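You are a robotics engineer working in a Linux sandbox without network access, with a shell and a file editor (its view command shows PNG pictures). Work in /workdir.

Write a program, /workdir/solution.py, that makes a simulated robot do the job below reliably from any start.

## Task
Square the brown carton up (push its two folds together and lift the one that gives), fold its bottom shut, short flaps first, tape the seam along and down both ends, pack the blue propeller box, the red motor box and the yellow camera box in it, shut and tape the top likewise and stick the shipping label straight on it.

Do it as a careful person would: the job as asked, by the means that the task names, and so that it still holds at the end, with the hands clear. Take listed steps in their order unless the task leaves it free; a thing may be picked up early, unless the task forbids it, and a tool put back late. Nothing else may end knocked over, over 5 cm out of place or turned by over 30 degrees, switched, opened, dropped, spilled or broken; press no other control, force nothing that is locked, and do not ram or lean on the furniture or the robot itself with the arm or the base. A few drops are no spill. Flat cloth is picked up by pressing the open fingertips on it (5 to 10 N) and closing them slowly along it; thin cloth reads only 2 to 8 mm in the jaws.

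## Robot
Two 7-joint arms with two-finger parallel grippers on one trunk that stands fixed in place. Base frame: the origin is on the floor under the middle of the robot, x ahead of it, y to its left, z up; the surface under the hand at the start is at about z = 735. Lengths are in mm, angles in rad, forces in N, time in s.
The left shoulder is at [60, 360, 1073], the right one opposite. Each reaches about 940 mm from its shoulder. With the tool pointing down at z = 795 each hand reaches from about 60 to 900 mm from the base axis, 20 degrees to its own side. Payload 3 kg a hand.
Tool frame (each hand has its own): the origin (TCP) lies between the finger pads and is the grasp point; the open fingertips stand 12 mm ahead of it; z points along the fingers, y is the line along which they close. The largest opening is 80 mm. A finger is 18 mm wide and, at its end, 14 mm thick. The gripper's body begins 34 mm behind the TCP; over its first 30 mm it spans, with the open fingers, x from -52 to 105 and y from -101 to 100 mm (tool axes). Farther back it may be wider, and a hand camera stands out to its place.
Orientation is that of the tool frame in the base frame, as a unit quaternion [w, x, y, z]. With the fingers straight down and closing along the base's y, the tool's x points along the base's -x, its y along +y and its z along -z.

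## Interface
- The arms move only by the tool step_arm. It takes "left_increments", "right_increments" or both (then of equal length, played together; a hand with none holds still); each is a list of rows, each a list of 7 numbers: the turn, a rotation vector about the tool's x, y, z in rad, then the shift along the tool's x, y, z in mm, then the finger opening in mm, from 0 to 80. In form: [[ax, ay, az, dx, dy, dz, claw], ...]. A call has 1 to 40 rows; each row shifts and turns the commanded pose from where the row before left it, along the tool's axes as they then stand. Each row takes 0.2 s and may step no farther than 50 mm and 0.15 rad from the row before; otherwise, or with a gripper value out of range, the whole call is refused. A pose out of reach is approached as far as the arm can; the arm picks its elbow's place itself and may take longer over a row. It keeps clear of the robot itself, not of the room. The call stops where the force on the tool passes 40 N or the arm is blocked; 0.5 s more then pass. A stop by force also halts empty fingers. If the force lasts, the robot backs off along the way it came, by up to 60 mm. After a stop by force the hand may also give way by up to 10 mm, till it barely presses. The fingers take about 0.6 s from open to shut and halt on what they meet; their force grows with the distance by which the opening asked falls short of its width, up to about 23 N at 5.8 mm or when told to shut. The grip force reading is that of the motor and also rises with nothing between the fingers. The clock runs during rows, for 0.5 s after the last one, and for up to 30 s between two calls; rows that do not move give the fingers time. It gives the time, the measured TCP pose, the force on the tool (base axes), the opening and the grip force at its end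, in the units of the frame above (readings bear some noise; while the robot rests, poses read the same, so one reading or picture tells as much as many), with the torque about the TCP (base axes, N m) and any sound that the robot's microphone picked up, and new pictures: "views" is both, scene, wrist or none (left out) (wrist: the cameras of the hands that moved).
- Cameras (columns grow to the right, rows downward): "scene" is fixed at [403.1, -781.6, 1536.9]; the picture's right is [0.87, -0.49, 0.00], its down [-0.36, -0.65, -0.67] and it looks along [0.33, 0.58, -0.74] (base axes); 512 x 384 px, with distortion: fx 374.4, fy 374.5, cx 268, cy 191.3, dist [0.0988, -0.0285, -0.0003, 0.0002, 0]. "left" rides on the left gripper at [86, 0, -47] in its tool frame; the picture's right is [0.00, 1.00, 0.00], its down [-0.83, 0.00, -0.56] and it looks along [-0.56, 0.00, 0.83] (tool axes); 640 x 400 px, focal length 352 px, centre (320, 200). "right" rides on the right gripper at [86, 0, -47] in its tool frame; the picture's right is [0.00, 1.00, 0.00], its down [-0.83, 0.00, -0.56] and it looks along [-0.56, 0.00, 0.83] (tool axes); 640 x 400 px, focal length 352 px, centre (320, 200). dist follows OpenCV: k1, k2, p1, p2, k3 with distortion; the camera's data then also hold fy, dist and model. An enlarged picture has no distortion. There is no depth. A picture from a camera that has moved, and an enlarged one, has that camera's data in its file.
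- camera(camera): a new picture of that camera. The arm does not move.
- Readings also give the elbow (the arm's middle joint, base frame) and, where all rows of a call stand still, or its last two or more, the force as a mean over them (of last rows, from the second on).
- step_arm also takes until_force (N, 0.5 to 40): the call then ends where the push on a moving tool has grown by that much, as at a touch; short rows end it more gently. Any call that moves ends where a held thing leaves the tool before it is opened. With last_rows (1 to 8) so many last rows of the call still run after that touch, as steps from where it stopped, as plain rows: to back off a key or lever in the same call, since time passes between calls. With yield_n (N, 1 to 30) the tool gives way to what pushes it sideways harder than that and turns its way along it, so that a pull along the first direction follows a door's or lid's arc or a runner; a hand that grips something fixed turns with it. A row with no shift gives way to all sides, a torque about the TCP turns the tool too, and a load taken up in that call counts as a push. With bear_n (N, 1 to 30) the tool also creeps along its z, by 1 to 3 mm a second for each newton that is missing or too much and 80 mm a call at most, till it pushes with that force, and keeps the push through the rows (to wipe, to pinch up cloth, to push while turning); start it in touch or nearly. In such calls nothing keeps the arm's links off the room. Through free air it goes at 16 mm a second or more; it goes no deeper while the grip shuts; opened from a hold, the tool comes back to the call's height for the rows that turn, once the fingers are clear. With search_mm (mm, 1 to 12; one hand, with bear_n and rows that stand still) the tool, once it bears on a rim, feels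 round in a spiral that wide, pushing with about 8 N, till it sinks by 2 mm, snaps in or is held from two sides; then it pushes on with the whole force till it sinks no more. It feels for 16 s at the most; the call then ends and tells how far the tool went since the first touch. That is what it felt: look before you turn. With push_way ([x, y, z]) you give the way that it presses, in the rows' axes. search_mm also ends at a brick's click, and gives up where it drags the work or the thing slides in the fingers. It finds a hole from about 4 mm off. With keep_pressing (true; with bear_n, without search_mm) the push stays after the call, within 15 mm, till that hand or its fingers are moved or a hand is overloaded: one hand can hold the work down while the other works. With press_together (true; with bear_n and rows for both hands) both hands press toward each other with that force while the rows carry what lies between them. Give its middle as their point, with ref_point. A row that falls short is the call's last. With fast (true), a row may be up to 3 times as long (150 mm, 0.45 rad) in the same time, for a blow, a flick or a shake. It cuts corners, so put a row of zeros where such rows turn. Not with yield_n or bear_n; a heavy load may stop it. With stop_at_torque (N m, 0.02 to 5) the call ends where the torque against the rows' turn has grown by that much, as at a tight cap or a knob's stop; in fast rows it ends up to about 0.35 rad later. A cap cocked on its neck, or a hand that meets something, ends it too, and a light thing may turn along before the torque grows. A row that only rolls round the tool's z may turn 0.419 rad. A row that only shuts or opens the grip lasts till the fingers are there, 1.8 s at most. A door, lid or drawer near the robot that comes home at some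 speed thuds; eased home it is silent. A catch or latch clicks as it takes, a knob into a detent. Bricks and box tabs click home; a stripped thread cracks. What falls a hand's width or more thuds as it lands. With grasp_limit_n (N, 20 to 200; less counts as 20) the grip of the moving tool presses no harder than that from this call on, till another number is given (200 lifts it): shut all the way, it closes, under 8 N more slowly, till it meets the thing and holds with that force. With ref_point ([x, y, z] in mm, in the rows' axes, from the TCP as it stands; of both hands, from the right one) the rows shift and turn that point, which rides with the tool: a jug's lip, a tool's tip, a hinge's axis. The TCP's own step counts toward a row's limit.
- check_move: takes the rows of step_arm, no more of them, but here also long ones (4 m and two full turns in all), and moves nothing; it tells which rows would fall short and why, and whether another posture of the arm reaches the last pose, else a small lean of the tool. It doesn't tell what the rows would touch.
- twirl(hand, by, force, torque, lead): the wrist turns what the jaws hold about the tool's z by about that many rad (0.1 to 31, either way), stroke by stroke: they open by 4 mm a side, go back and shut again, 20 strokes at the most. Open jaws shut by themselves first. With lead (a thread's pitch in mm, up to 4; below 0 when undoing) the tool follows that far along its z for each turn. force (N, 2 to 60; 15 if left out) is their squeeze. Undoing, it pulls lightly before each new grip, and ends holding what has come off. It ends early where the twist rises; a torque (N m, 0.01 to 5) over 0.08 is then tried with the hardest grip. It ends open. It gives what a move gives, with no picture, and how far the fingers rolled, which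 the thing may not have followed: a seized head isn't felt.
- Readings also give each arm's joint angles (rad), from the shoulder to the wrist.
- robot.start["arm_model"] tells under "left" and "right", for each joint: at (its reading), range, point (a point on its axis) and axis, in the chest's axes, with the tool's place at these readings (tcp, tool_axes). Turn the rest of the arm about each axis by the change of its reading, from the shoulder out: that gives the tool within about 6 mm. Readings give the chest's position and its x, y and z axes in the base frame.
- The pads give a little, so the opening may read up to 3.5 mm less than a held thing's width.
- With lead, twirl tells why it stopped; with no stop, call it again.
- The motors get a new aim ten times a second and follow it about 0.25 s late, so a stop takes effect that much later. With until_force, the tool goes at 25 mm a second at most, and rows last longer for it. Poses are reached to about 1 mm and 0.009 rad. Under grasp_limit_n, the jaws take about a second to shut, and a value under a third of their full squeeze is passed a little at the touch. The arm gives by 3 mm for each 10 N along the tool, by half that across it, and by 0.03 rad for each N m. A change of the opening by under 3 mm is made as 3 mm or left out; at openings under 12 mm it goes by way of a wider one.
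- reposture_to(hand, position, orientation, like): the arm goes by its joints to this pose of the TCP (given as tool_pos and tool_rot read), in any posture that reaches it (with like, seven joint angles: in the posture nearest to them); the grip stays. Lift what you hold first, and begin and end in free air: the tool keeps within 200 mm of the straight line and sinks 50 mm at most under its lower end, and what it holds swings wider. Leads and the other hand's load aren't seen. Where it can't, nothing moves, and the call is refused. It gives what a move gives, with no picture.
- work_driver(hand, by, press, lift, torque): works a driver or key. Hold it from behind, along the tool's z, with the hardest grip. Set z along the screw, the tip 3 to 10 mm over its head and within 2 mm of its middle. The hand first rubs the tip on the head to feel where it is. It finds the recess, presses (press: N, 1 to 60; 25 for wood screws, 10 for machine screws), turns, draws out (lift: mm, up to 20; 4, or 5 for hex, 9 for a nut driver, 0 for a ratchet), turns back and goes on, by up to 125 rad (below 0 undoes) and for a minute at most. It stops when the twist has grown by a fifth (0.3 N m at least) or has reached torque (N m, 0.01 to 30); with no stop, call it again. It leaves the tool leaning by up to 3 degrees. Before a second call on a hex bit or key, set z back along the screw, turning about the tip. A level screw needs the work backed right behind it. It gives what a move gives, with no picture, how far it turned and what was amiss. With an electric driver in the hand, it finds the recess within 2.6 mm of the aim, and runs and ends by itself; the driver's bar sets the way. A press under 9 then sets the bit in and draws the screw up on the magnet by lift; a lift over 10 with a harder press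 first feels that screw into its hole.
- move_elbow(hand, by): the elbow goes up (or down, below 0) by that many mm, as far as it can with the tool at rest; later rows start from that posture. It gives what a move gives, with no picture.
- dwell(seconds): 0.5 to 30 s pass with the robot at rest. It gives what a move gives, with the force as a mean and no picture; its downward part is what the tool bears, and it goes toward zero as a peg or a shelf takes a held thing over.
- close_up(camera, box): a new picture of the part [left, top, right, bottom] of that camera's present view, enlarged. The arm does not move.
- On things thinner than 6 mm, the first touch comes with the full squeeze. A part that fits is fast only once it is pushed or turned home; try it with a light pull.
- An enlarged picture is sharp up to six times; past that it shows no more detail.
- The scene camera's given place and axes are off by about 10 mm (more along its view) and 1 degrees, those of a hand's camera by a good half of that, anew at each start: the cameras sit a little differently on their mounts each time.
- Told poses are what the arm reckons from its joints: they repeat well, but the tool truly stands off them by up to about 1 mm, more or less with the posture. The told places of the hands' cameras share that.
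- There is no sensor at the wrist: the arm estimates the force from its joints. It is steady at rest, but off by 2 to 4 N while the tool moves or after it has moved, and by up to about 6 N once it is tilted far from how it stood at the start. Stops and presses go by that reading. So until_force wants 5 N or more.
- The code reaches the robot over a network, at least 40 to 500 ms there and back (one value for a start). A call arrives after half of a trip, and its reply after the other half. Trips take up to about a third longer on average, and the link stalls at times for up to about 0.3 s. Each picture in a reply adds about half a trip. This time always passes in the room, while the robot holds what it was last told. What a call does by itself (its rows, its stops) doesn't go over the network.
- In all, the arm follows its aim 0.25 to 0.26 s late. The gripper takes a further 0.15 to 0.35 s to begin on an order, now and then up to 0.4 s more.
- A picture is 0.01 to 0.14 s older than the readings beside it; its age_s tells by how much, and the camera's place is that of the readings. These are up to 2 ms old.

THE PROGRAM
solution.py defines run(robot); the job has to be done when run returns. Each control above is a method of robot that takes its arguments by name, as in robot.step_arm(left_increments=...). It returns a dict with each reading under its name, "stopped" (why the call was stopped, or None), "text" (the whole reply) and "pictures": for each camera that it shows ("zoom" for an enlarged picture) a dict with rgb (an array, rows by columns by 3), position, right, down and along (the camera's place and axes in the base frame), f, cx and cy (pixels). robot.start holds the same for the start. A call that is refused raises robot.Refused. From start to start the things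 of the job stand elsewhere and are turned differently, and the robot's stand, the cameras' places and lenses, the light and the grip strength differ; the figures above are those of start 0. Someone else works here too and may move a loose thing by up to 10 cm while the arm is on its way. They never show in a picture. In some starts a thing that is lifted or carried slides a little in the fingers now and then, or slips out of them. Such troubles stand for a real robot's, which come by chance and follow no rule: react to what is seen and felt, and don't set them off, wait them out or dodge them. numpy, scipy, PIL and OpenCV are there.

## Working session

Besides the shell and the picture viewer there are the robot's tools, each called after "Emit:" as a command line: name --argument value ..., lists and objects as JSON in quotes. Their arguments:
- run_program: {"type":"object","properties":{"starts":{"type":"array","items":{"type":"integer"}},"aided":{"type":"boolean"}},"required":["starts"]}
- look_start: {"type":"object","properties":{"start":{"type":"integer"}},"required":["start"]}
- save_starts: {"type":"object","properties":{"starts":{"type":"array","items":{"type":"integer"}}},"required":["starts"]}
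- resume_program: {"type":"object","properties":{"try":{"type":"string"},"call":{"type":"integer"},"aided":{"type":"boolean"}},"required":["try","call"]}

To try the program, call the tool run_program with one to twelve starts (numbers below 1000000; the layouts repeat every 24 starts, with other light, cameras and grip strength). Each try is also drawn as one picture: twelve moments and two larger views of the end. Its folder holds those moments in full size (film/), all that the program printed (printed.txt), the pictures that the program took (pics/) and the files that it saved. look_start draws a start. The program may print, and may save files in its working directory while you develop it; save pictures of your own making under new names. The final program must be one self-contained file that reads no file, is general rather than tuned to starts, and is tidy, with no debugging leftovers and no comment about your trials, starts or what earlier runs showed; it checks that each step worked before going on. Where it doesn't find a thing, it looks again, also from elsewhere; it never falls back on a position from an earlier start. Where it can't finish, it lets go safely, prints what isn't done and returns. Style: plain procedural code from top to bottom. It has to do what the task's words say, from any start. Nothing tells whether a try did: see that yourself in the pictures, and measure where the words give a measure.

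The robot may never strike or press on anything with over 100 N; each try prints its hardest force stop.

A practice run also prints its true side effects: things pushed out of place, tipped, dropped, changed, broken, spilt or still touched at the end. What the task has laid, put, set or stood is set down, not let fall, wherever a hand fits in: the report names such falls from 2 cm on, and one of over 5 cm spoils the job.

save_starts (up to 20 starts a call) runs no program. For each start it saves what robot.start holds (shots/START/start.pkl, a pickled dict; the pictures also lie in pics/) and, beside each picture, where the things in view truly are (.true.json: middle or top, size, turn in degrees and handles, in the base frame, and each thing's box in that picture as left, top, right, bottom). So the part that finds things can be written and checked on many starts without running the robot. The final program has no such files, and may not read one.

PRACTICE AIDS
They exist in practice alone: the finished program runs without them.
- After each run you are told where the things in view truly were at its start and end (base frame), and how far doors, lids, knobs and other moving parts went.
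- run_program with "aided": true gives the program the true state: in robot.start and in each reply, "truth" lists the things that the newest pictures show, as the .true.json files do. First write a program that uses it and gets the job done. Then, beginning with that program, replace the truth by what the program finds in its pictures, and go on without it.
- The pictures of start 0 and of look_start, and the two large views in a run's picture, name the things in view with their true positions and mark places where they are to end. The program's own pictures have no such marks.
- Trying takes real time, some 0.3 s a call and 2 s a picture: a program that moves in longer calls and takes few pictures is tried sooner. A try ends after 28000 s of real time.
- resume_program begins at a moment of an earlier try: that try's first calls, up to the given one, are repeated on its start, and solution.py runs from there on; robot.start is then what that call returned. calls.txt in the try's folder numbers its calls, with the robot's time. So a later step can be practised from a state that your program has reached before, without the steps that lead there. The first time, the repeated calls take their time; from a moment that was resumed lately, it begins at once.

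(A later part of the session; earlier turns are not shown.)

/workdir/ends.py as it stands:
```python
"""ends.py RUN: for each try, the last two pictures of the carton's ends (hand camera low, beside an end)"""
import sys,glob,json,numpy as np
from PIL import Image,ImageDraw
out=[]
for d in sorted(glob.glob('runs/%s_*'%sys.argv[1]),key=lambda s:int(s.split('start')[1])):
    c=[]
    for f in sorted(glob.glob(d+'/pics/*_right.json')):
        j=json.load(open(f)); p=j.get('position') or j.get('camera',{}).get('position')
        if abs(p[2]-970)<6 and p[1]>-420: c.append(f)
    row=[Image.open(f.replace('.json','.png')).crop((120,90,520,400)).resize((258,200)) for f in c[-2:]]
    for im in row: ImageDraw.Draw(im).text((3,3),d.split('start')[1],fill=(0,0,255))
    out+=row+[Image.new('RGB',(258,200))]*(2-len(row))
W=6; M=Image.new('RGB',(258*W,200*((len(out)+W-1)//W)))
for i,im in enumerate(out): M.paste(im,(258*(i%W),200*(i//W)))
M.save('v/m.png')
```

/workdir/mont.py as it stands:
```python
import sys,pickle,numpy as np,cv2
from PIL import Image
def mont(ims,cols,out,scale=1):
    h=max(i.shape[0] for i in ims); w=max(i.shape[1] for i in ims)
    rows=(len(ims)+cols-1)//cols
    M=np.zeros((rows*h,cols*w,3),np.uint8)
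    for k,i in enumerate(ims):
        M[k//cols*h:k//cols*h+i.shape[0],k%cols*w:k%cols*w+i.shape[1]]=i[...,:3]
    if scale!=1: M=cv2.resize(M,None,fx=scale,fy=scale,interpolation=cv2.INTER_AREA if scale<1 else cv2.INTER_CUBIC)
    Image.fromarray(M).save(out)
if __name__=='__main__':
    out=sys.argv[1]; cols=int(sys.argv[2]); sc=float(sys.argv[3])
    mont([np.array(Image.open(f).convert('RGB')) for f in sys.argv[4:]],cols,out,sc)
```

Emit:
run_program --starts '[117,118,119,120,121,122,123,124,125,126,127,128]' --aided false

```text
start 117: the program ran to its end; ended at 932 s after 364 calls; force stops 0; side effects: none; picture: runs/124_start117/film.png
truly, at the start (base frame, mm): brown carton middle [655.0, -220.0, 737.0], turned -90.0 degrees; blue propeller box middle [566.0, 212.0, 750.0], turned -164.0 degrees; brown carton inside top [610.0, -220.0, 823.0], turned -90.0 degrees; red motor box middle [514.0, 53.0, 752.0], turned -21.0 degrees; yellow camera box middle [568.0, -56.0, 752.0], turned 165.0 degrees; shipping label middle [755.0, 35.0, 810.0], turned -90.0 degrees; brown carton front bottom flap middle [561.0, -220.0, 737.0], turned to 0.0 degrees (shut 90.0, open 0.0); brown carton left bottom flap middle [565.0, -185.0, 744.0], turned to 0.0 degrees (shut 90.0, open 0.0); brown carton back bottom flap middle [561.0, -390.0, 747.0], turned to 0.0 degrees (shut 90.0, open 0.0); brown carton right bottom flap middle [565.0, -425.0, 740.0], turned to -0.0 degrees (shut 90.0, open 0.0); brown carton left wall middle [655.0, -185.0, 744.0], turned to 2.0 degrees (shut 90.0, open 0.0); brown carton back wall middle [655.0, -390.0, 747.0], turned to 178.0 degrees (shut 90.0, open 0.0); brown carton right wall middle [655.0, -425.0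, 740.0], turned to 2.0 degrees (shut 90.0, open 0.0); brown carton front top flap middle [749.0, -220.0, 737.0], turned to 0.0 degrees (shut 90.0, open 0.0); brown carton left top flap middle [745.0, -185.0, 744.0], turned to 0.0 degrees (shut 90.0, open 0.0); brown carton back top flap middle [749.0, -390.0, 747.0], turned to 0.0 degrees (shut 90.0, open 0.0)
truly, at the end (base frame, mm): brown carton middle [597.0, -243.0, 787.0], turned -162.0 degrees; shipping label middle [557.0, -115.0, 840.0], turned -73.0 degrees; red tape gun middle [670.0, -637.0, 764.0], turned 5.0 degrees; brown carton front top flap middle [583.0, -202.0, 838.0], turned to 90.3 degrees (shut 90.0, open 0.0); brown carton right top flap middle [492.0, -184.0, 832.0], turned to 92.9 degrees (shut 90.0, open 0.0); brown carton right wall middle [451.0, -198.0, 787.0], turned to 87.7 degrees (shut 90.0, open 0.0)
truly, parts that move: brown carton front bottom flap turns from 90 (shut) to 0 (open) degrees: 0 at the start, 0 to 90.3 on the way, 90 at the end; brown carton left bottom flap turns from 90 (shut) to 0 (open) degrees: 0 at the start, 0 to 171.8 on the way, 89.7 at the end; brown carton back bottom flap turns from 90 (shut) to 0 (open) degrees: 0 at the start, -2.9 to 90.3 on the way, 90 at the end; brown carton right bottom flap turns from 90 (shut) to 0 (open) degrees: -0 at the start, -0 to 170 on the way, 89.7 at the end; brown carton left wall turns from 90 (shut) to 0 (open) degrees: 2 at the start, 2 to 91.4 on the way, 87.7 at the end; brown carton back wall turns from 90 (shut) to 0 (open) degrees: 178 at the start, 88.6 to 178 on the way, 92.3 at the end; brown carton right wall turns from 90 (shut) to 0 (open) degrees: 2 at the start, 2 to 91.4 on the way, 87.7 at the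 end; brown carton front top flap turns from 90 (shut) to 0 (open) degrees: 0 at the start, -96.3 to 90.4 on the way, 90.3 at the end
The carton is packed, taped and labelled.

start 118: the program ran to its end; ended at 448 s after 159 calls; force stops 0; side effects: none; picture: runs/124_start118/film.png
truly, at the start (base frame, mm): brown carton middle [705.0, -220.0, 737.0], turned -90.0 degrees; blue propeller box middle [623.0, 155.0, 750.0], turned 154.0 degrees; brown carton inside top [660.0, -220.0, 823.0], turned -90.0 degrees; red motor box middle [572.0, -21.0, 752.0], turned 67.0 degrees; yellow camera box middle [694.0, -42.0, 752.0], turned 152.0 degrees; shipping label middle [805.0, 35.0, 810.0], turned -90.0 degrees; brown carton front bottom flap middle [611.0, -220.0, 737.0], turned to 0.0 degrees (shut 90.0, open 0.0); brown carton left bottom flap middle [615.0, -185.0, 744.0], turned to 0.0 degrees (shut 90.0, open 0.0); brown carton back bottom flap middle [611.0, -390.0, 747.0], turned to 0.0 degrees (shut 90.0, open 0.0); brown carton left wall middle [705.0, -185.0, 744.0], turned to 2.0 degrees (shut 90.0, open 0.0); brown carton back wall middle [705.0, -390.0, 747.0], turned to 178.0 degrees (shut 90.0, open 0.0); brown carton left top flap middle [795.0, -185.0, 744.0], turned to 0.0 degrees (shut 90.0, open 0.0); brown carton front top flap middle [799.0, -220.0, 737.0], turned to 0.0 degrees (shut 90.0, open 0.0); brown carton back top flap middle [799.0, -390.0, 747.0], turned to 0.0 degrees (shut 90.0, open 0.0); label feeder middle [831.0, 35.0, 772.0], turned -90.0 degrees
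truly, at the end (base frame, mm): brown carton middle [643.0, -275.0, 871.0], turned 16.0 degrees; blue propeller box middle [618.0, 270.0, 750.0], turned 180.0 degrees; brown carton inside top [620.0, -191.0, 916.0], turned 16.0 degrees; red motor box middle [768.0, 269.0, 752.0], turned 90.0 degrees; yellow camera box middle [678.0, 164.0, 752.0], turned -90.0 degrees; shipping label middle [805.0, 35.0, 810.0], turned -90.0 degrees; brown carton front bottom flap middle [634.0, -241.0, 948.0], turned to 53.4 degrees (shut 90.0, open 0.0); brown carton left bottom flap middle [547.0, -213.0, 918.0], turned to 90.1 degrees (shut 90.0, open 0.0); brown carton left wall middle [505.0, -223.0, 871.0], turned to 87.7 degrees (shut 90.0, open 0.0); brown carton back bottom flap middle [612.0, -139.0, 948.0], turned to 53.4 degrees (shut 90.0, open 0.0); brown carton front top flap middle [643.0, -274.0, 778.0], turned to 1.0 degrees (shut 90.0, open 0.0); brown carton left top flap middle [505.0, -223.0, 782.0], turned to 0.0 degrees (shut 90.0, open 0.0); brown carton right bottom flap middle [698.0, -168.0, 918.0], turned to 90.6 degrees (shut 90.0, open 0.0)
truly, parts that move: brown carton front bottom flap turns from 90 (shut) to 0 (open) degrees: 0 at the start, 0 to 90.3 on the way, 53.4 at the end; brown carton left bottom flap turns from 90 (shut) to 0 (open) degrees: 0 at the start, 0 to 162.9 on the way, 90.1 at the end; brown carton back bottom flap turns from 90 (shut) to 0 (open) degrees: 0 at the start, -2.8 to 90.3 on the way, 53.4 at the end; brown carton left wall turns from 90 (shut) to 0 (open) degrees: 2 at the start, 2 to 93.4 on the way, 87.7 at the end; brown carton back wall turns from 90 (shut) to 0 (open) degrees: 178 at the start, 86.6 to 178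 on the way, 92.3 at the end; brown carton left top flap turns from 90 (shut) to 0 (open) degrees: 0 at the start, 0 to 0 on the way, 0 at the end; brown carton front top flap turns from 90 (shut) to 0 (open) degrees: 0 at the start, 0 to 1.3 on the way, 1 at the end; brown carton back top flap turns from 90 (shut) to 0 (open) degrees: 0 at the start, -0.7 to 0.4 on the way, 0.4 at the end
Stopped, because the tape gun was not found. Not done: taping the bottom, turning the carton over, packing the boxes, folding the top shut, taping the top, sticking the label on, taking the hands away.

start 119: the program ran to its end; ended at 1086 s after 381 calls; force stops 0; side effects: none; picture: runs/124_start119/film.png
truly, at the start (base frame, mm): brown carton middle [618.0, -203.0, 737.0], turned -72.0 degrees; blue propeller box middle [586.0, 126.0, 750.0], turned -121.0 degrees; brown carton inside top [576.0, -217.0, 823.0], turned -72.0 degrees; red motor box middle [646.0, 248.0, 752.0], turned -165.0 degrees; yellow camera box middle [632.0, -15.0, 752.0], turned -123.0 degrees; shipping label middle [824.0, 45.0, 810.0], turned -87.0 degrees; brown carton back wall middle [670.0, -365.0, 747.0], turned to 178.0 degrees (shut 90.0, open 0.0); brown carton back bottom flap middle [580.0, -394.0, 747.0], turned to 0.0 degrees (shut 90.0, open 0.0); brown carton front bottom flap middle [529.0, -232.0, 737.0], turned to 0.0 degrees (shut 90.0, open 0.0); brown carton left wall middle [608.0, -170.0, 744.0], turned to 2.0 degrees (shut 90.0, open 0.0); brown carton back top flap middle [759.0, -337.0, 747.0], turned to 0.0 degrees (shut 90.0, open 0.0); brown carton left bottom flap middle [522.0, -197.0, 744.0], turned to 0.0 degrees (shut 90.0, open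 0.0); brown carton front top flap middle [708.0, -175.0, 737.0], turned to 0.0 degrees (shut 90.0, open 0.0); brown carton left top flap middle [693.0, -143.0, 744.0], turned to 0.0 degrees (shut 90.0, open 0.0); label feeder middle [850.0, 46.0, 772.0], turned -87.0 degrees; red tape gun middle [710.0, -628.0, 764.0], turned -21.0 degrees
truly, at the end (base frame, mm): brown carton middle [655.0, -231.0, 787.0], turned -165.0 degrees; shipping label middle [626.0, -103.0, 840.0], turned -75.0 degrees; red tape gun middle [712.0, -630.0, 764.0], turned -22.0 degrees; brown carton front top flap middle [644.0, -190.0, 838.0], turned to 90.2 degrees (shut 90.0, open 0.0); brown carton right top flap middle [553.0, -167.0, 832.0], turned to 93.0 degrees (shut 90.0, open 0.0)
truly, parts that move: brown carton back wall turns from 90 (shut) to 0 (open) degrees: 178 at the start, 87.7 to 178 on the way, 92.3 at the end; brown carton back bottom flap turns from 90 (shut) to 0 (open) degrees: 0 at the start, -2.8 to 90.3 on the way, 90 at the end; brown carton front bottom flap turns from 90 (shut) to 0 (open) degrees: 0 at the start, 0 to 90.3 on the way, 90 at the end; brown carton left wall turns from 90 (shut) to 0 (open) degrees: 2 at the start, 2 to 92.4 on the way, 87.7 at the end; brown carton back top flap turns from 90 (shut) to 0 (open) degrees: 0 at the start, -96 to 90.4 on the way, 90.3 at the end; brown carton left bottom flap turns from 90 (shut) to 0 (open) degrees: 0 at the start, 0 to 166.6 on the way, 89.7 at the end; brown carton front top flap turns from 90 (shut) to 0 (open) degrees: 0 at the start, -96 to 90.3 on the way, 90.2 at the end; brown carton left top flap turns from 90 (shut) to 0 (open) degrees: 0 at the start, 0 to 160.5 on the way, 92.3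 at the end
The carton is packed, taped and labelled.

start 120: the program ran to its end; ended at 1063 s after 406 calls; force stops 0; side effects: none; picture: runs/124_start120/film.png
truly, at the start (base frame, mm): brown carton middle [684.0, -241.0, 737.0], turned -96.0 degrees; blue propeller box middle [612.0, -20.0, 750.0], turned -173.0 degrees; brown carton inside top [639.0, -237.0, 823.0], turned -96.0 degrees; red motor box middle [739.0, -19.0, 752.0], turned -115.0 degrees; yellow camera box middle [750.0, 112.0, 752.0], turned -165.0 degrees; shipping label middle [878.0, 0.0, 810.0], turned -126.0 degrees; brown carton back bottom flap middle [573.0, -401.0, 747.0], turned to 0.0 degrees (shut 90.0, open 0.0); brown carton right bottom flap middle [574.0, -436.0, 740.0], turned to -0.0 degrees (shut 90.0, open 0.0); brown carton back wall middle [667.0, -410.0, 747.0], turned to 178.0 degrees (shut 90.0, open 0.0); brown carton right wall middle [663.0, -446.0, 740.0], turned to 2.0 degrees (shut 90.0, open 0.0); brown carton front bottom flap middle [590.0, -232.0, 737.0], turned to 0.0 degrees (shut 90.0, open 0.0); brown carton back top flap middle [760.0, -420.0, 747.0], turned to 0.0 degrees (shut 90.0, open 0.0); brown carton left bottom flap middle [598.0, -197.0, 744.0], turned to 0.0 degrees (shut 90.0, open 0.0); brown carton right top flap middle [753.0, -454.0, 740.0], turned to -0.0 degrees (shut 90.0, open 0.0); brown carton left wall middle [687.0, -206.0, 744.0], turned to 2.0 degrees (shut 90.0, open 0.0); brown carton front top flap middle [777.0, -251.0, 737.0], turned to 0.0 degrees (shut 90.0, open 0.0)
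truly, at the end (base frame, mm): brown carton middle [663.0, -231.0, 787.0], turned -164.0 degrees; shipping label middle [627.0, -104.0, 840.0], turned -74.0 degrees; brown carton front top flap middle [651.0, -189.0, 838.0], turned to 90.3 degrees (shut 90.0, open 0.0); brown carton right top flap middle [560.0, -169.0, 832.0], turned to 92.9 degrees (shut 90.0, open 0.0)
truly, parts that move: brown carton back bottom flap turns from 90 (shut) to 0 (open) degrees: 0 at the start, -2.8 to 90.3 on the way, 90 at the end; brown carton right bottom flap turns from 90 (shut) to 0 (open) degrees: -0 at the start, -0 to 170.6 on the way, 89.7 at the end; brown carton back wall turns from 90 (shut) to 0 (open) degrees: 178 at the start, 88 to 178 on the way, 92.3 at the end; brown carton right wall turns from 90 (shut) to 0 (open) degrees: 2 at the start, 2 to 92 on the way, 87.7 at the end; brown carton front bottom flap turns from 90 (shut) to 0 (open) degrees: 0 at the start, 0 to 90.3 on the way, 90 at the end; brown carton back top flap turns from 90 (shut) to 0 (open) degrees: 0 at the start, -95.5 to 90.4 on the way, 90.3 at the end; brown carton left bottom flap turns from 90 (shut) to 0 (open) degrees: 0 at the start, 0 to 171 on the way, 89.7 at the end; brown carton right top flap turns from 90 (shut) to 0 (open) degrees: -0 at the start, -0 to 163.2 on the way, 92.9 at the end
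The carton is packed, taped and labelled.

start 121: the program ran to its end; ended at 1099 s after 366 calls; force stops 0; side effects: none; picture: runs/124_start121/film.png
truly, at the start (base frame, mm): brown carton middle [757.0, -221.0, 737.0], turned -87.0 degrees; blue propeller box middle [660.0, 210.0, 750.0], turned -57.0 degrees; brown carton inside top [712.0, -223.0, 823.0], turned -87.0 degrees; red motor box middle [752.0, 32.0, 752.0], turned -54.0 degrees; yellow camera box middle [621.0, -5.0, 752.0], turned -22.0 degrees; shipping label middle [793.0, 194.0, 810.0], turned -119.0 degrees; brown carton front bottom flap middle [663.0, -225.0, 737.0], turned to 0.0 degrees (shut 90.0, open 0.0); brown carton left bottom flap middle [665.0, -190.0, 744.0], turned to 0.0 degrees (shut 90.0, open 0.0); brown carton back bottom flap middle [671.0, -395.0, 747.0], turned to 0.0 degrees (shut 90.0, open 0.0); label feeder middle [815.0, 181.0, 772.0], turned -119.0 degrees; brown carton right bottom flap middle [676.0, -430.0, 740.0], turned to -0.0 degrees (shut 90.0, open 0.0); brown carton left wall middle [755.0, -186.0, 744.0], turned to 2.0 degrees (shut 90.0, open 0.0); brown carton back wall middle [764.0, -391.0, 747.0], turned to 178.0 degrees (shut 90.0, open 0.0); brown carton left top flap middle [845.0, -182.0, 744.0], turned to 0.0 degrees (shut 90.0, open 0.0); brown carton front top flap middle [850.0, -217.0, 737.0], turned to 0.0 degrees (shut 90.0, open 0.0); brown carton back top flap middle [858.0, -387.0, 747.0], turned to 0.0 degrees (shut 90.0, open 0.0)
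truly, at the end (base frame, mm): brown carton middle [696.0, -223.0, 787.0], turned -170.0 degrees; shipping label middle [668.0, -95.0, 840.0], turned -80.0 degrees; red tape gun middle [777.0, -615.0, 764.0], turned -9.0 degrees
truly, parts that move: brown carton front bottom flap turns from 90 (shut) to 0 (open) degrees: 0 at the start, 0 to 90.3 on the way, 90 at the end; brown carton left bottom flap turns from 90 (shut) to 0 (open) degrees: 0 at the start, 0 to 164.6 on the way, 89.7 at the end; brown carton back bottom flap turns from 90 (shut) to 0 (open) degrees: 0 at the start, -2.7 to 90.3 on the way, 90 at the end; brown carton right bottom flap turns from 90 (shut) to 0 (open) degrees: -0 at the start, -0 to 172 on the way, 89.7 at the end; brown carton left wall turns from 90 (shut) to 0 (open) degrees: 2 at the start, 2 to 95.2 on the way, 87.7 at the end; brown carton back wall turns from 90 (shut) to 0 (open) degrees: 178 at the start, 84.8 to 178 on the way, 92.3 at the end; brown carton left top flap turns from 90 (shut) to 0 (open) degrees: 0 at the start, 0 to 162.4 on the way, 93.8 at the end; brown carton front top flap turns from 90 (shut) to 0 (open) degrees: 0 at the start, -96.4 to 90.4 on the way, 90.3 at the end
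The carton is packed, taped and labelled.

start 122: the program ran to its end; ended at 970 s after 350 calls; force stops 0; side effects: none; picture: runs/124_start122/film.png
truly, at the start (base frame, mm): brown carton middle [644.0, -67.0, 737.0], turned -102.0 degrees; blue propeller box middle [605.0, 216.0, 750.0], turned -162.0 degrees; brown carton inside top [600.0, -58.0, 823.0], turned -102.0 degrees; red motor box middle [745.0, 240.0, 752.0], turned 98.0 degrees; yellow camera box middle [720.0, 127.0, 752.0], turned -100.0 degrees; shipping label middle [827.0, 158.0, 810.0], turned -86.0 degrees; brown carton back wall middle [607.0, -233.0, 747.0], turned to 178.0 degrees (shut 90.0, open 0.0); brown carton right wall middle [600.0, -268.0, 740.0], turned to 2.0 degrees (shut 90.0, open 0.0); brown carton back bottom flap middle [516.0, -213.0, 747.0], turned to 0.0 degrees (shut 90.0, open 0.0); brown carton right bottom flap middle [512.0, -248.0, 740.0], turned to -0.0 degrees (shut 90.0, open 0.0); brown carton back top flap middle [699.0, -254.0, 747.0], turned to 0.0 degrees (shut 90.0, open 0.0); brown carton right top flap middle [687.0, -287.0, 740.0], turned to -0.0 degrees (shut 90.0, open 0.0); brown carton front bottom flap middle [552.0, -47.0, 737.0], turned to 0.0 degrees (shut 90.0, open 0.0); brown carton left wall middle [651.0, -33.0, 744.0], turned to 2.0 degrees (shut 90.0, open 0.0); brown carton front top flap middle [735.0, -88.0, 737.0], turned to 0.0 degrees (shut 90.0, open 0.0); brown carton left bottom flap middle [564.0, -14.0, 744.0], turned to 0.0 degrees (shut 90.0, open 0.0)
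truly, at the end (base frame, mm): brown carton middle [633.0, -214.0, 787.0], turned -158.0 degrees; shipping label middle [586.0, -92.0, 840.0], turned -67.0 degrees; red tape gun middle [699.0, -520.0, 764.0], turned 9.0 degrees; brown carton front top flap middle [617.0, -174.0, 838.0], turned to 90.3 degrees (shut 90.0, open 0.0); brown carton right top flap middle [524.0, -163.0, 831.0], turned to 93.6 degrees (shut 90.0, open 0.0)
truly, parts that move: brown carton back wall turns from 90 (shut) to 0 (open) degrees: 178 at the start, 85.5 to 178 on the way, 92.3 at the end; brown carton right wall turns from 90 (shut) to 0 (open) degrees: 2 at the start, 2 to 94.5 on the way, 87.7 at the end; brown carton back bottom flap turns from 90 (shut) to 0 (open) degrees: 0 at the start, -2.8 to 90.3 on the way, 90 at the end; brown carton right bottom flap turns from 90 (shut) to 0 (open) degrees: -0 at the start, -0 to 172 on the way, 89.7 at the end; brown carton back top flap turns from 90 (shut) to 0 (open) degrees: 0 at the start, -95.9 to 90.4 on the way, 90.3 at the end; brown carton right top flap turns from 90 (shut) to 0 (open) degrees: -0 at the start, -0 to 161.8 on the way, 93.6 at the end; brown carton front bottom flap turns from 90 (shut) to 0 (open) degrees: 0 at the start, 0 to 90.3 on the way, 90 at the end; brown carton left wall turns from 90 (shut) to 0 (open) degrees: 2 at the start, 2 to 94.5 on the way, 87.7 at the end
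The carton is packed, taped and labelled.

start 123: the program ran to its end; ended at 912 s after 356 calls; force stops 0; side effects: none; picture: runs/124_start123/film.png
truly, at the start (base frame, mm): brown carton middle [714.0, -214.0, 737.0], turned -76.0 degrees; blue propeller box middle [715.0, 295.0, 750.0], turned -14.0 degrees; brown carton inside top [671.0, -225.0, 823.0], turned -76.0 degrees; red motor box middle [731.0, 94.0, 752.0], turned -92.0 degrees; yellow camera box middle [832.0, 205.0, 752.0], turned 123.0 degrees; shipping label middle [905.0, 75.0, 810.0], turned -80.0 degrees; brown carton left bottom flap middle [618.0, -203.0, 744.0], turned to 0.0 degrees (shut 90.0, open 0.0); brown carton front bottom flap middle [623.0, -238.0, 737.0], turned to 0.0 degrees (shut 90.0, open 0.0); brown carton back bottom flap middle [666.0, -402.0, 747.0], turned to 0.0 degrees (shut 90.0, open 0.0); brown carton left wall middle [705.0, -180.0, 744.0], turned to 2.0 degrees (shut 90.0, open 0.0); brown carton back wall middle [757.0, -379.0, 747.0], turned to 178.0 degrees (shut 90.0, open 0.0); brown carton left top flap middle [793.0, -158.0, 744.0], turned to 0.0 degrees (shut 90.0, open 0.0); brown carton front top flap middle [805.0, -191.0, 737.0], turned to 0.0 degrees (shut 90.0, open 0.0); brown carton back top flap middle [847.0, -355.0, 747.0], turned to 0.0 degrees (shut 90.0, open 0.0)
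truly, at the end (base frame, mm): brown carton middle [687.0, -198.0, 787.0], turned 174.0 degrees; shipping label middle [695.0, -65.0, 840.0], turned -96.0 degrees
truly, parts that move: brown carton left bottom flap turns from 90 (shut) to 0 (open) degrees: 0 at the start, 0 to 164.2 on the way, 89.7 at the end; brown carton front bottom flap turns from 90 (shut) to 0 (open) degrees: 0 at the start, 0 to 90.3 on the way, 90 at the end; brown carton back bottom flap turns from 90 (shut) to 0 (open) degrees: 0 at the start, -2.8 to 90.3 on the way, 90 at the end; brown carton left wall turns from 90 (shut) to 0 (open) degrees: 2 at the start, 2 to 91.9 on the way, 87.7 at the end; brown carton back wall turns from 90 (shut) to 0 (open) degrees: 178 at the start, 88.1 to 178 on the way, 92.3 at the end; brown carton left top flap turns from 90 (shut) to 0 (open) degrees: 0 at the start, 0 to 163.6 on the way, 92.5 at the end; brown carton front top flap turns from 90 (shut) to 0 (open) degrees: 0 at the start, -96.2 to 90.4 on the way, 90.3 at the end; brown carton back top flap turns from 90 (shut) to 0 (open) degrees: 0 at the start, -97 to 90.4 on the way, 90.3 at the end
The carton is packed, taped and labelled.

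start 124: the program ran to its end; ended at 952 s after 329 calls; force stops 0; side effects: none; picture: runs/124_start124/film.png
truly, at the start (base frame, mm): brown carton middle [668.0, -87.0, 737.0], turned -97.0 degrees; blue propeller box middle [633.0, 307.0, 750.0], turned -3.0 degrees; brown carton inside top [623.0, -81.0, 823.0], turned -97.0 degrees; red motor box middle [739.0, 189.0, 752.0], turned 23.0 degrees; yellow camera box middle [583.0, 119.0, 752.0], turned 40.0 degrees; shipping label middle [889.0, 118.0, 810.0], turned -64.0 degrees; brown carton back wall middle [647.0, -255.0, 747.0], turned to 178.0 degrees (shut 90.0, open 0.0); brown carton back bottom flap middle [554.0, -244.0, 747.0], turned to 0.0 degrees (shut 90.0, open 0.0); brown carton left wall middle [672.0, -52.0, 744.0], turned to 2.0 degrees (shut 90.0, open 0.0); brown carton front bottom flap middle [575.0, -75.0, 737.0], turned to 0.0 degrees (shut 90.0, open 0.0); brown carton left bottom flap middle [583.0, -41.0, 744.0], turned to 0.0 degrees (shut 90.0, open 0.0); brown carton back top flap middle [740.0, -267.0, 747.0], turned to 0.0 degrees (shut 90.0, open 0.0); brown carton front top flap middle [761.0, -98.0, 737.0], turned to 0.0 degrees (shut 90.0, open 0.0); brown carton left top flap middle [761.0, -63.0, 744.0], turned to 0.0 degrees (shut 90.0, open 0.0)
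truly, at the end (base frame, mm): brown carton middle [657.0, -223.0, 787.0], turned -165.0 degrees; shipping label middle [627.0, -95.0, 840.0], turned -75.0 degrees; brown carton front top flap middle [646.0, -181.0, 838.0], turned to 90.2 degrees (shut 90.0, open 0.0); brown carton right top flap middle [556.0, -158.0, 832.0], turned to 93.3 degrees (shut 90.0, open 0.0); red tape gun middle [803.0, -517.0, 764.0], turned -3.0 degrees
truly, parts that move: brown carton back wall turns from 90 (shut) to 0 (open) degrees: 178 at the start, 88.2 to 178 on the way, 92.3 at the end; brown carton back bottom flap turns from 90 (shut) to 0 (open) degrees: 0 at the start, -2.7 to 90.3 on the way, 90 at the end; brown carton left wall turns from 90 (shut) to 0 (open) degrees: 2 at the start, 2 to 91.8 on the way, 87.7 at the end; brown carton front bottom flap turns from 90 (shut) to 0 (open) degrees: 0 at the start, 0 to 90.3 on the way, 90 at the end; brown carton left bottom flap turns from 90 (shut) to 0 (open) degrees: 0 at the start, 0 to 170.5 on the way, 89.7 at the end; brown carton back top flap turns from 90 (shut) to 0 (open) degrees: 0 at the start, -95.7 to 90.4 on the way, 90.3 at the end; brown carton front top flap turns from 90 (shut) to 0 (open) degrees: 0 at the start, -95.7 to 90.4 on the way, 90.2 at the end; brown carton left top flap turns from 90 (shut) to 0 (open) degrees: 0 at the start, 0 to 163.6 on the way, 93 at the end
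The carton is packed, taped and labelled.

start 125: the program ran to its end; ended at 959 s after 359 calls; force stops 0; side effects: none; picture: runs/124_start125/film.png
truly, at the start (base frame, mm): brown carton middle [770.0, -228.0, 737.0], turned -95.0 degrees; blue propeller box middle [734.0, 2.0, 750.0], turned -73.0 degrees; brown carton inside top [725.0, -224.0, 823.0], turned -95.0 degrees; red motor box middle [630.0, 151.0, 752.0], turned -101.0 degrees; yellow camera box middle [588.0, 17.0, 752.0], turned 58.0 degrees; shipping label middle [846.0, 39.0, 810.0], turned -103.0 degrees; brown carton back bottom flap middle [660.0, -388.0, 747.0], turned to 0.0 degrees (shut 90.0, open 0.0); brown carton right bottom flap middle [661.0, -424.0, 740.0], turned to -0.0 degrees (shut 90.0, open 0.0); brown carton front bottom flap middle [676.0, -219.0, 737.0], turned to 0.0 degrees (shut 90.0, open 0.0); brown carton left bottom flap middle [684.0, -185.0, 744.0], turned to 0.0 degrees (shut 90.0, open 0.0); brown carton back wall middle [754.0, -397.0, 747.0], turned to 178.0 degrees (shut 90.0, open 0.0); brown carton left wall middle [773.0, -193.0, 744.0], turned to 2.0 degrees (shut 90.0, open 0.0); brown carton back top flap middle [847.0, -406.0, 747.0], turned to 0.0 degrees (shut 90.0, open 0.0); brown carton front top flap middle [863.0, -237.0, 737.0], turned to 0.0 degrees (shut 90.0, open 0.0); brown carton left top flap middle [863.0, -201.0, 744.0], turned to 0.0 degrees (shut 90.0, open 0.0); label feeder middle [871.0, 33.0, 772.0], turned -103.0 degrees
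truly, at the end (base frame, mm): brown carton middle [664.0, -231.0, 787.0], turned -163.0 degrees; shipping label middle [626.0, -106.0, 840.0], turned -73.0 degrees; brown carton front top flap middle [652.0, -190.0, 838.0], turned to 90.3 degrees (shut 90.0, open 0.0); brown carton right top flap middle [560.0, -170.0, 832.0], turned to 92.2 degrees (shut 90.0, open 0.0)
truly, parts that move: brown carton back bottom flap turns from 90 (shut) to 0 (open) degrees: 0 at the start, -2.8 to 90.3 on the way, 90 at the end; brown carton right bottom flap turns from 90 (shut) to 0 (open) degrees: -0 at the start, -0 to 169.7 on the way, 89.7 at the end; brown carton front bottom flap turns from 90 (shut) to 0 (open) degrees: 0 at the start, 0 to 90.3 on the way, 90 at the end; brown carton left bottom flap turns from 90 (shut) to 0 (open) degrees: 0 at the start, 0 to 171.5 on the way, 89.7 at the end; brown carton back wall turns from 90 (shut) to 0 (open) degrees: 178 at the start, 88.4 to 178 on the way, 92.3 at the end; brown carton left wall turns from 90 (shut) to 0 (open) degrees: 2 at the start, 2 to 91.6 on the way, 87.7 at the end; brown carton back top flap turns from 90 (shut) to 0 (open) degrees: 0 at the start, -95.8 to 90.4 on the way, 90.3 at the end; brown carton front top flap turns from 90 (shut) to 0 (open) degrees: 0 at the start, -96.7 to 90.4 on the way, 90.3 at the end
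The carton is packed, taped and labelled.

start 126: the program ran to its end; ended at 996 s after 355 calls; force stops 0; side effects: none; picture: runs/124_start126/film.png
truly, at the start (base frame, mm): brown carton middle [662.0, -179.0, 737.0], turned -77.0 degrees; blue propeller box middle [734.0, 244.0, 750.0], turned 18.0 degrees; brown carton inside top [619.0, -189.0, 823.0], turned -77.0 degrees; red motor box middle [624.0, 128.0, 752.0], turned 19.0 degrees; yellow camera box middle [570.0, 34.0, 752.0], turned 71.0 degrees; shipping label middle [797.0, 54.0, 810.0], turned -66.0 degrees; brown carton back bottom flap middle [609.0, -365.0, 747.0], turned to 0.0 degrees (shut 90.0, open 0.0); brown carton front bottom flap middle [571.0, -200.0, 737.0], turned to 0.0 degrees (shut 90.0, open 0.0); brown carton left bottom flap middle [567.0, -165.0, 744.0], turned to 0.0 degrees (shut 90.0, open 0.0); brown carton back wall middle [700.0, -344.0, 747.0], turned to 178.0 degrees (shut 90.0, open 0.0); brown carton left wall middle [654.0, -145.0, 744.0], turned to 2.0 degrees (shut 90.0, open 0.0); brown carton back top flap middle [792.0, -324.0, 747.0], turned to 0.0 degrees (shut 90.0, open 0.0); label feeder middle [821.0, 65.0, 772.0], turned -66.0 degrees; brown carton front top flap middle [754.0, -158.0, 737.0], turned to 0.0 degrees (shut 90.0, open 0.0); brown carton left top flap middle [742.0, -125.0, 744.0], turned to 0.0 degrees (shut 90.0, open 0.0); red tape gun middle [703.0, -563.0, 764.0], turned 7.0 degrees
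truly, at the end (base frame, mm): brown carton middle [663.0, -266.0, 787.0], turned -169.0 degrees; shipping label middle [638.0, -135.0, 840.0], turned -78.0 degrees; red tape gun middle [706.0, -563.0, 764.0], turned 7.0 degrees; brown carton front top flap middle [655.0, -223.0, 838.0], turned to 90.3 degrees (shut 90.0, open 0.0); brown carton right top flap middle [566.0, -195.0, 831.0], turned to 93.5 degrees (shut 90.0, open 0.0); brown carton right wall middle [524.0, -204.0, 787.0], turned to 87.7 degrees (shut 90.0, open 0.0)
truly, parts that move: brown carton back bottom flap turns from 90 (shut) to 0 (open) degrees: 0 at the start, -2.8 to 90.3 on the way, 90 at the end; brown carton front bottom flap turns from 90 (shut) to 0 (open) degrees: 0 at the start, 0 to 90.3 on the way, 90 at the end; brown carton left bottom flap turns from 90 (shut) to 0 (open) degrees: 0 at the start, 0 to 168.9 on the way, 89.7 at the end; brown carton back wall turns from 90 (shut) to 0 (open) degrees: 178 at the start, 87.5 to 178 on the way, 92.3 at the end; brown carton left wall turns from 90 (shut) to 0 (open) degrees: 2 at the start, 2 to 92.5 on the way, 87.7 at the end; brown carton back top flap turns from 90 (shut) to 0 (open) degrees: 0 at the start, -95.8 to 90.4 on the way, 90.3 at the end; brown carton front top flap turns from 90 (shut) to 0 (open) degrees: 0 at the start, -97.1 to 90.4 on the way, 90.3 at the end; brown carton left top flap turns from 90 (shut) to 0 (open) degrees: 0 at the start, 0 to 163.7 on the way, 93.8 at the end
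The carton is packed, taped and labelled.

start 127: the program ran to its end; ended at 905 s after 355 calls; force stops 0; side effects: none; picture: runs/124_start127/film.png
truly, at the start (base frame, mm): brown carton middle [761.0, -243.0, 737.0], turned -94.0 degrees; blue propeller box middle [628.0, 91.0, 750.0], turned 17.0 degrees; brown carton inside top [716.0, -239.0, 823.0], turned -94.0 degrees; red motor box middle [591.0, -53.0, 752.0], turned -67.0 degrees; yellow camera box middle [647.0, 246.0, 752.0], turned -56.0 degrees; shipping label middle [820.0, 94.0, 810.0], turned -98.0 degrees; brown carton back bottom flap middle [654.0, -405.0, 747.0], turned to 0.0 degrees (shut 90.0, open 0.0); brown carton front bottom flap middle [667.0, -235.0, 737.0], turned to 0.0 degrees (shut 90.0, open 0.0); brown carton back wall middle [748.0, -412.0, 747.0], turned to 178.0 degrees (shut 90.0, open 0.0); brown carton left bottom flap middle [674.0, -201.0, 744.0], turned to 0.0 degrees (shut 90.0, open 0.0); label feeder middle [846.0, 90.0, 772.0], turned -98.0 degrees; brown carton left wall middle [763.0, -208.0, 744.0], turned to 2.0 degrees (shut 90.0, open 0.0); brown carton back top flap middle [841.0, -419.0, 747.0], turned to 0.0 degrees (shut 90.0, open 0.0); red tape gun middle [702.0, -638.0, 764.0], turned -11.0 degrees; brown carton front top flap middle [854.0, -250.0, 737.0], turned to 0.0 degrees (shut 90.0, open 0.0); brown carton left top flap middle [853.0, -215.0, 744.0], turned to 0.0 degrees (shut 90.0, open 0.0)
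truly, at the end (base frame, mm): brown carton middle [658.0, -230.0, 787.0], turned -165.0 degrees; shipping label middle [627.0, -100.0, 840.0], turned -75.0 degrees; red tape gun middle [704.0, -640.0, 764.0], turned -11.0 degrees; brown carton front top flap middle [647.0, -188.0, 838.0], turned to 90.2 degrees (shut 90.0, open 0.0); brown carton right top flap middle [556.0, -166.0, 832.0], turned to 92.9 degrees (shut 90.0, open 0.0)
truly, parts that move: brown carton back bottom flap turns from 90 (shut) to 0 (open) degrees: 0 at the start, -2.8 to 90.3 on the way, 90 at the end; brown carton front bottom flap turns from 90 (shut) to 0 (open) degrees: 0 at the start, 0 to 90.3 on the way, 90 at the end; brown carton back wall turns from 90 (shut) to 0 (open) degrees: 178 at the start, 87.7 to 178 on the way, 92.3 at the end; brown carton left bottom flap turns from 90 (shut) to 0 (open) degrees: 0 at the start, 0 to 167 on the way, 89.7 at the end; brown carton left wall turns from 90 (shut) to 0 (open) degrees: 2 at the start, 2 to 92.3 on the way, 87.7 at the end; brown carton back top flap turns from 90 (shut) to 0 (open) degrees: 0 at the start, -95.7 to 90.4 on the way, 90.3 at the end; brown carton front top flap turns from 90 (shut) to 0 (open) degrees: 0 at the start, -96.2 to 90.3 on the way, 90.2 at the end; brown carton left top flap turns from 90 (shut) to 0 (open) degrees: 0 at the start, 0 to 162.1 on the way, 92.5 at the end
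The carton is packed, taped and labelled.

start 128: the program ran to its end; ended at 881 s after 325 calls; force stops 0; side effects: none; picture: runs/124_start128/film.png
truly, at the start (base frame, mm): brown carton middle [705.0, -70.0, 737.0], turned -90.0 degrees; blue propeller box middle [747.0, 333.0, 750.0], turned 92.0 degrees; brown carton inside top [660.0, -70.0, 823.0], turned -90.0 degrees; red motor box middle [651.0, 280.0, 752.0], turned -178.0 degrees; yellow camera box middle [554.0, 326.0, 752.0], turned -17.0 degrees; shipping label middle [805.0, 185.0, 810.0], turned -90.0 degrees; brown carton left bottom flap middle [615.0, -35.0, 744.0], turned to 0.0 degrees (shut 90.0, open 0.0); brown carton front bottom flap middle [611.0, -70.0, 737.0], turned to 0.0 degrees (shut 90.0, open 0.0); brown carton back bottom flap middle [611.0, -240.0, 747.0], turned to 0.0 degrees (shut 90.0, open 0.0); brown carton left wall middle [705.0, -35.0, 744.0], turned to 2.0 degrees (shut 90.0, open 0.0); brown carton back wall middle [705.0, -240.0, 747.0], turned to 178.0 degrees (shut 90.0, open 0.0); brown carton left top flap middle [795.0, -35.0, 744.0], turned to 0.0 degrees (shut 90.0, open 0.0); brown carton front top flap middle [799.0, -70.0, 737.0], turned to 0.0 degrees (shut 90.0, open 0.0); brown carton back top flap middle [799.0, -240.0, 747.0], turned to 0.0 degrees (shut 90.0, open 0.0); label feeder middle [831.0, 185.0, 772.0], turned -90.0 degrees
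truly, at the end (base frame, mm): brown carton middle [662.0, -218.0, 787.0], turned -164.0 degrees; shipping label middle [624.0, -92.0, 840.0], turned -73.0 degrees; red tape gun middle [720.0, -487.0, 764.0], turned 5.0 degrees; brown carton front top flap middle [650.0, -177.0, 838.0], turned to 90.2 degrees (shut 90.0, open 0.0); brown carton right top flap middle [559.0, -157.0, 832.0], turned to 93.4 degrees (shut 90.0, open 0.0)
truly, parts that move: brown carton left bottom flap turns from 90 (shut) to 0 (open) degrees: 0 at the start, 0 to 168.2 on the way, 89.7 at the end; brown carton front bottom flap turns from 90 (shut) to 0 (open) degrees: 0 at the start, 0 to 90.3 on the way, 90 at the end; brown carton back bottom flap turns from 90 (shut) to 0 (open) degrees: 0 at the start, -2.8 to 90.3 on the way, 90 at the end; brown carton left wall turns from 90 (shut) to 0 (open) degrees: 2 at the start, 2 to 93.4 on the way, 87.7 at the end; brown carton back wall turns from 90 (shut) to 0 (open) degrees: 178 at the start, 86.6 to 178 on the way, 92.3 at the end; brown carton left top flap turns from 90 (shut) to 0 (open) degrees: 0 at the start, 0 to 164.5 on the way, 91.5 at the end; brown carton front top flap turns from 90 (shut) to 0 (open) degrees: 0 at the start, -97 to 90.4 on the way, 90.2 at the end; brown carton back top flap turns from 90 (shut) to 0 (open) degrees: 0 at the start, -95 to 90.4 on the way, 90.3 at the end
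The carton is packed, taped and labelled.
```

```bash
cd /workdir; sed -n '105,150p' runs/124_start118/calls.txt | cut -c1-200; P=runs/124_start118; python3 mont.py v/m2.png 4 0.55 $(ls $P/pics/*_right.png | tail -14) $P/film/10* $P/film/11*; python3 ends.py 124
```

```text
105 320.4 s step_arm
106 321.9 s step_arm
107 325.5 s step_arm
108 327.2 s step_arm
109 330.2 s step_arm
110 336.3 s step_arm
111 337.6 s step_arm
112 340.6 s reposture_to
113 341.0 s camera
114 345.6 s step_arm
115 348.7 s step_arm
116 350.9 s step_arm
117 351.3 s camera
118 357.2 s step_arm
119 357.6 s camera
120 361.3 s step_arm
121 362.4 s step_arm
122 362.9 s camera
123 366.0 s step_arm
124 368.5 s step_arm
125 370.7 s step_arm
126 372.3 s step_arm
127 376.5 s step_arm
128 378.0 s step_arm
129 380.1 s step_arm
130 387.8 s step_arm
131 389.0 s step_arm
132 389.5 s camera
133 392.3 s camera
134 397.3 s step_arm
135 397.7 s camera
136 404.2 s step_arm
137 404.7 s camera
138 407.7 s step_arm
139 408.1 s camera
140 411.7 s step_arm
141 412.1 s camera
142 416.3 s step_arm
143 416.7 s camera
144 420.4 s step_arm
145 420.8 s camera
146 423.6 s step_arm
147 424.1 s camera
148 427.4 s step_arm
149 427.8 s camera
150 430.9 s step_arm
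```

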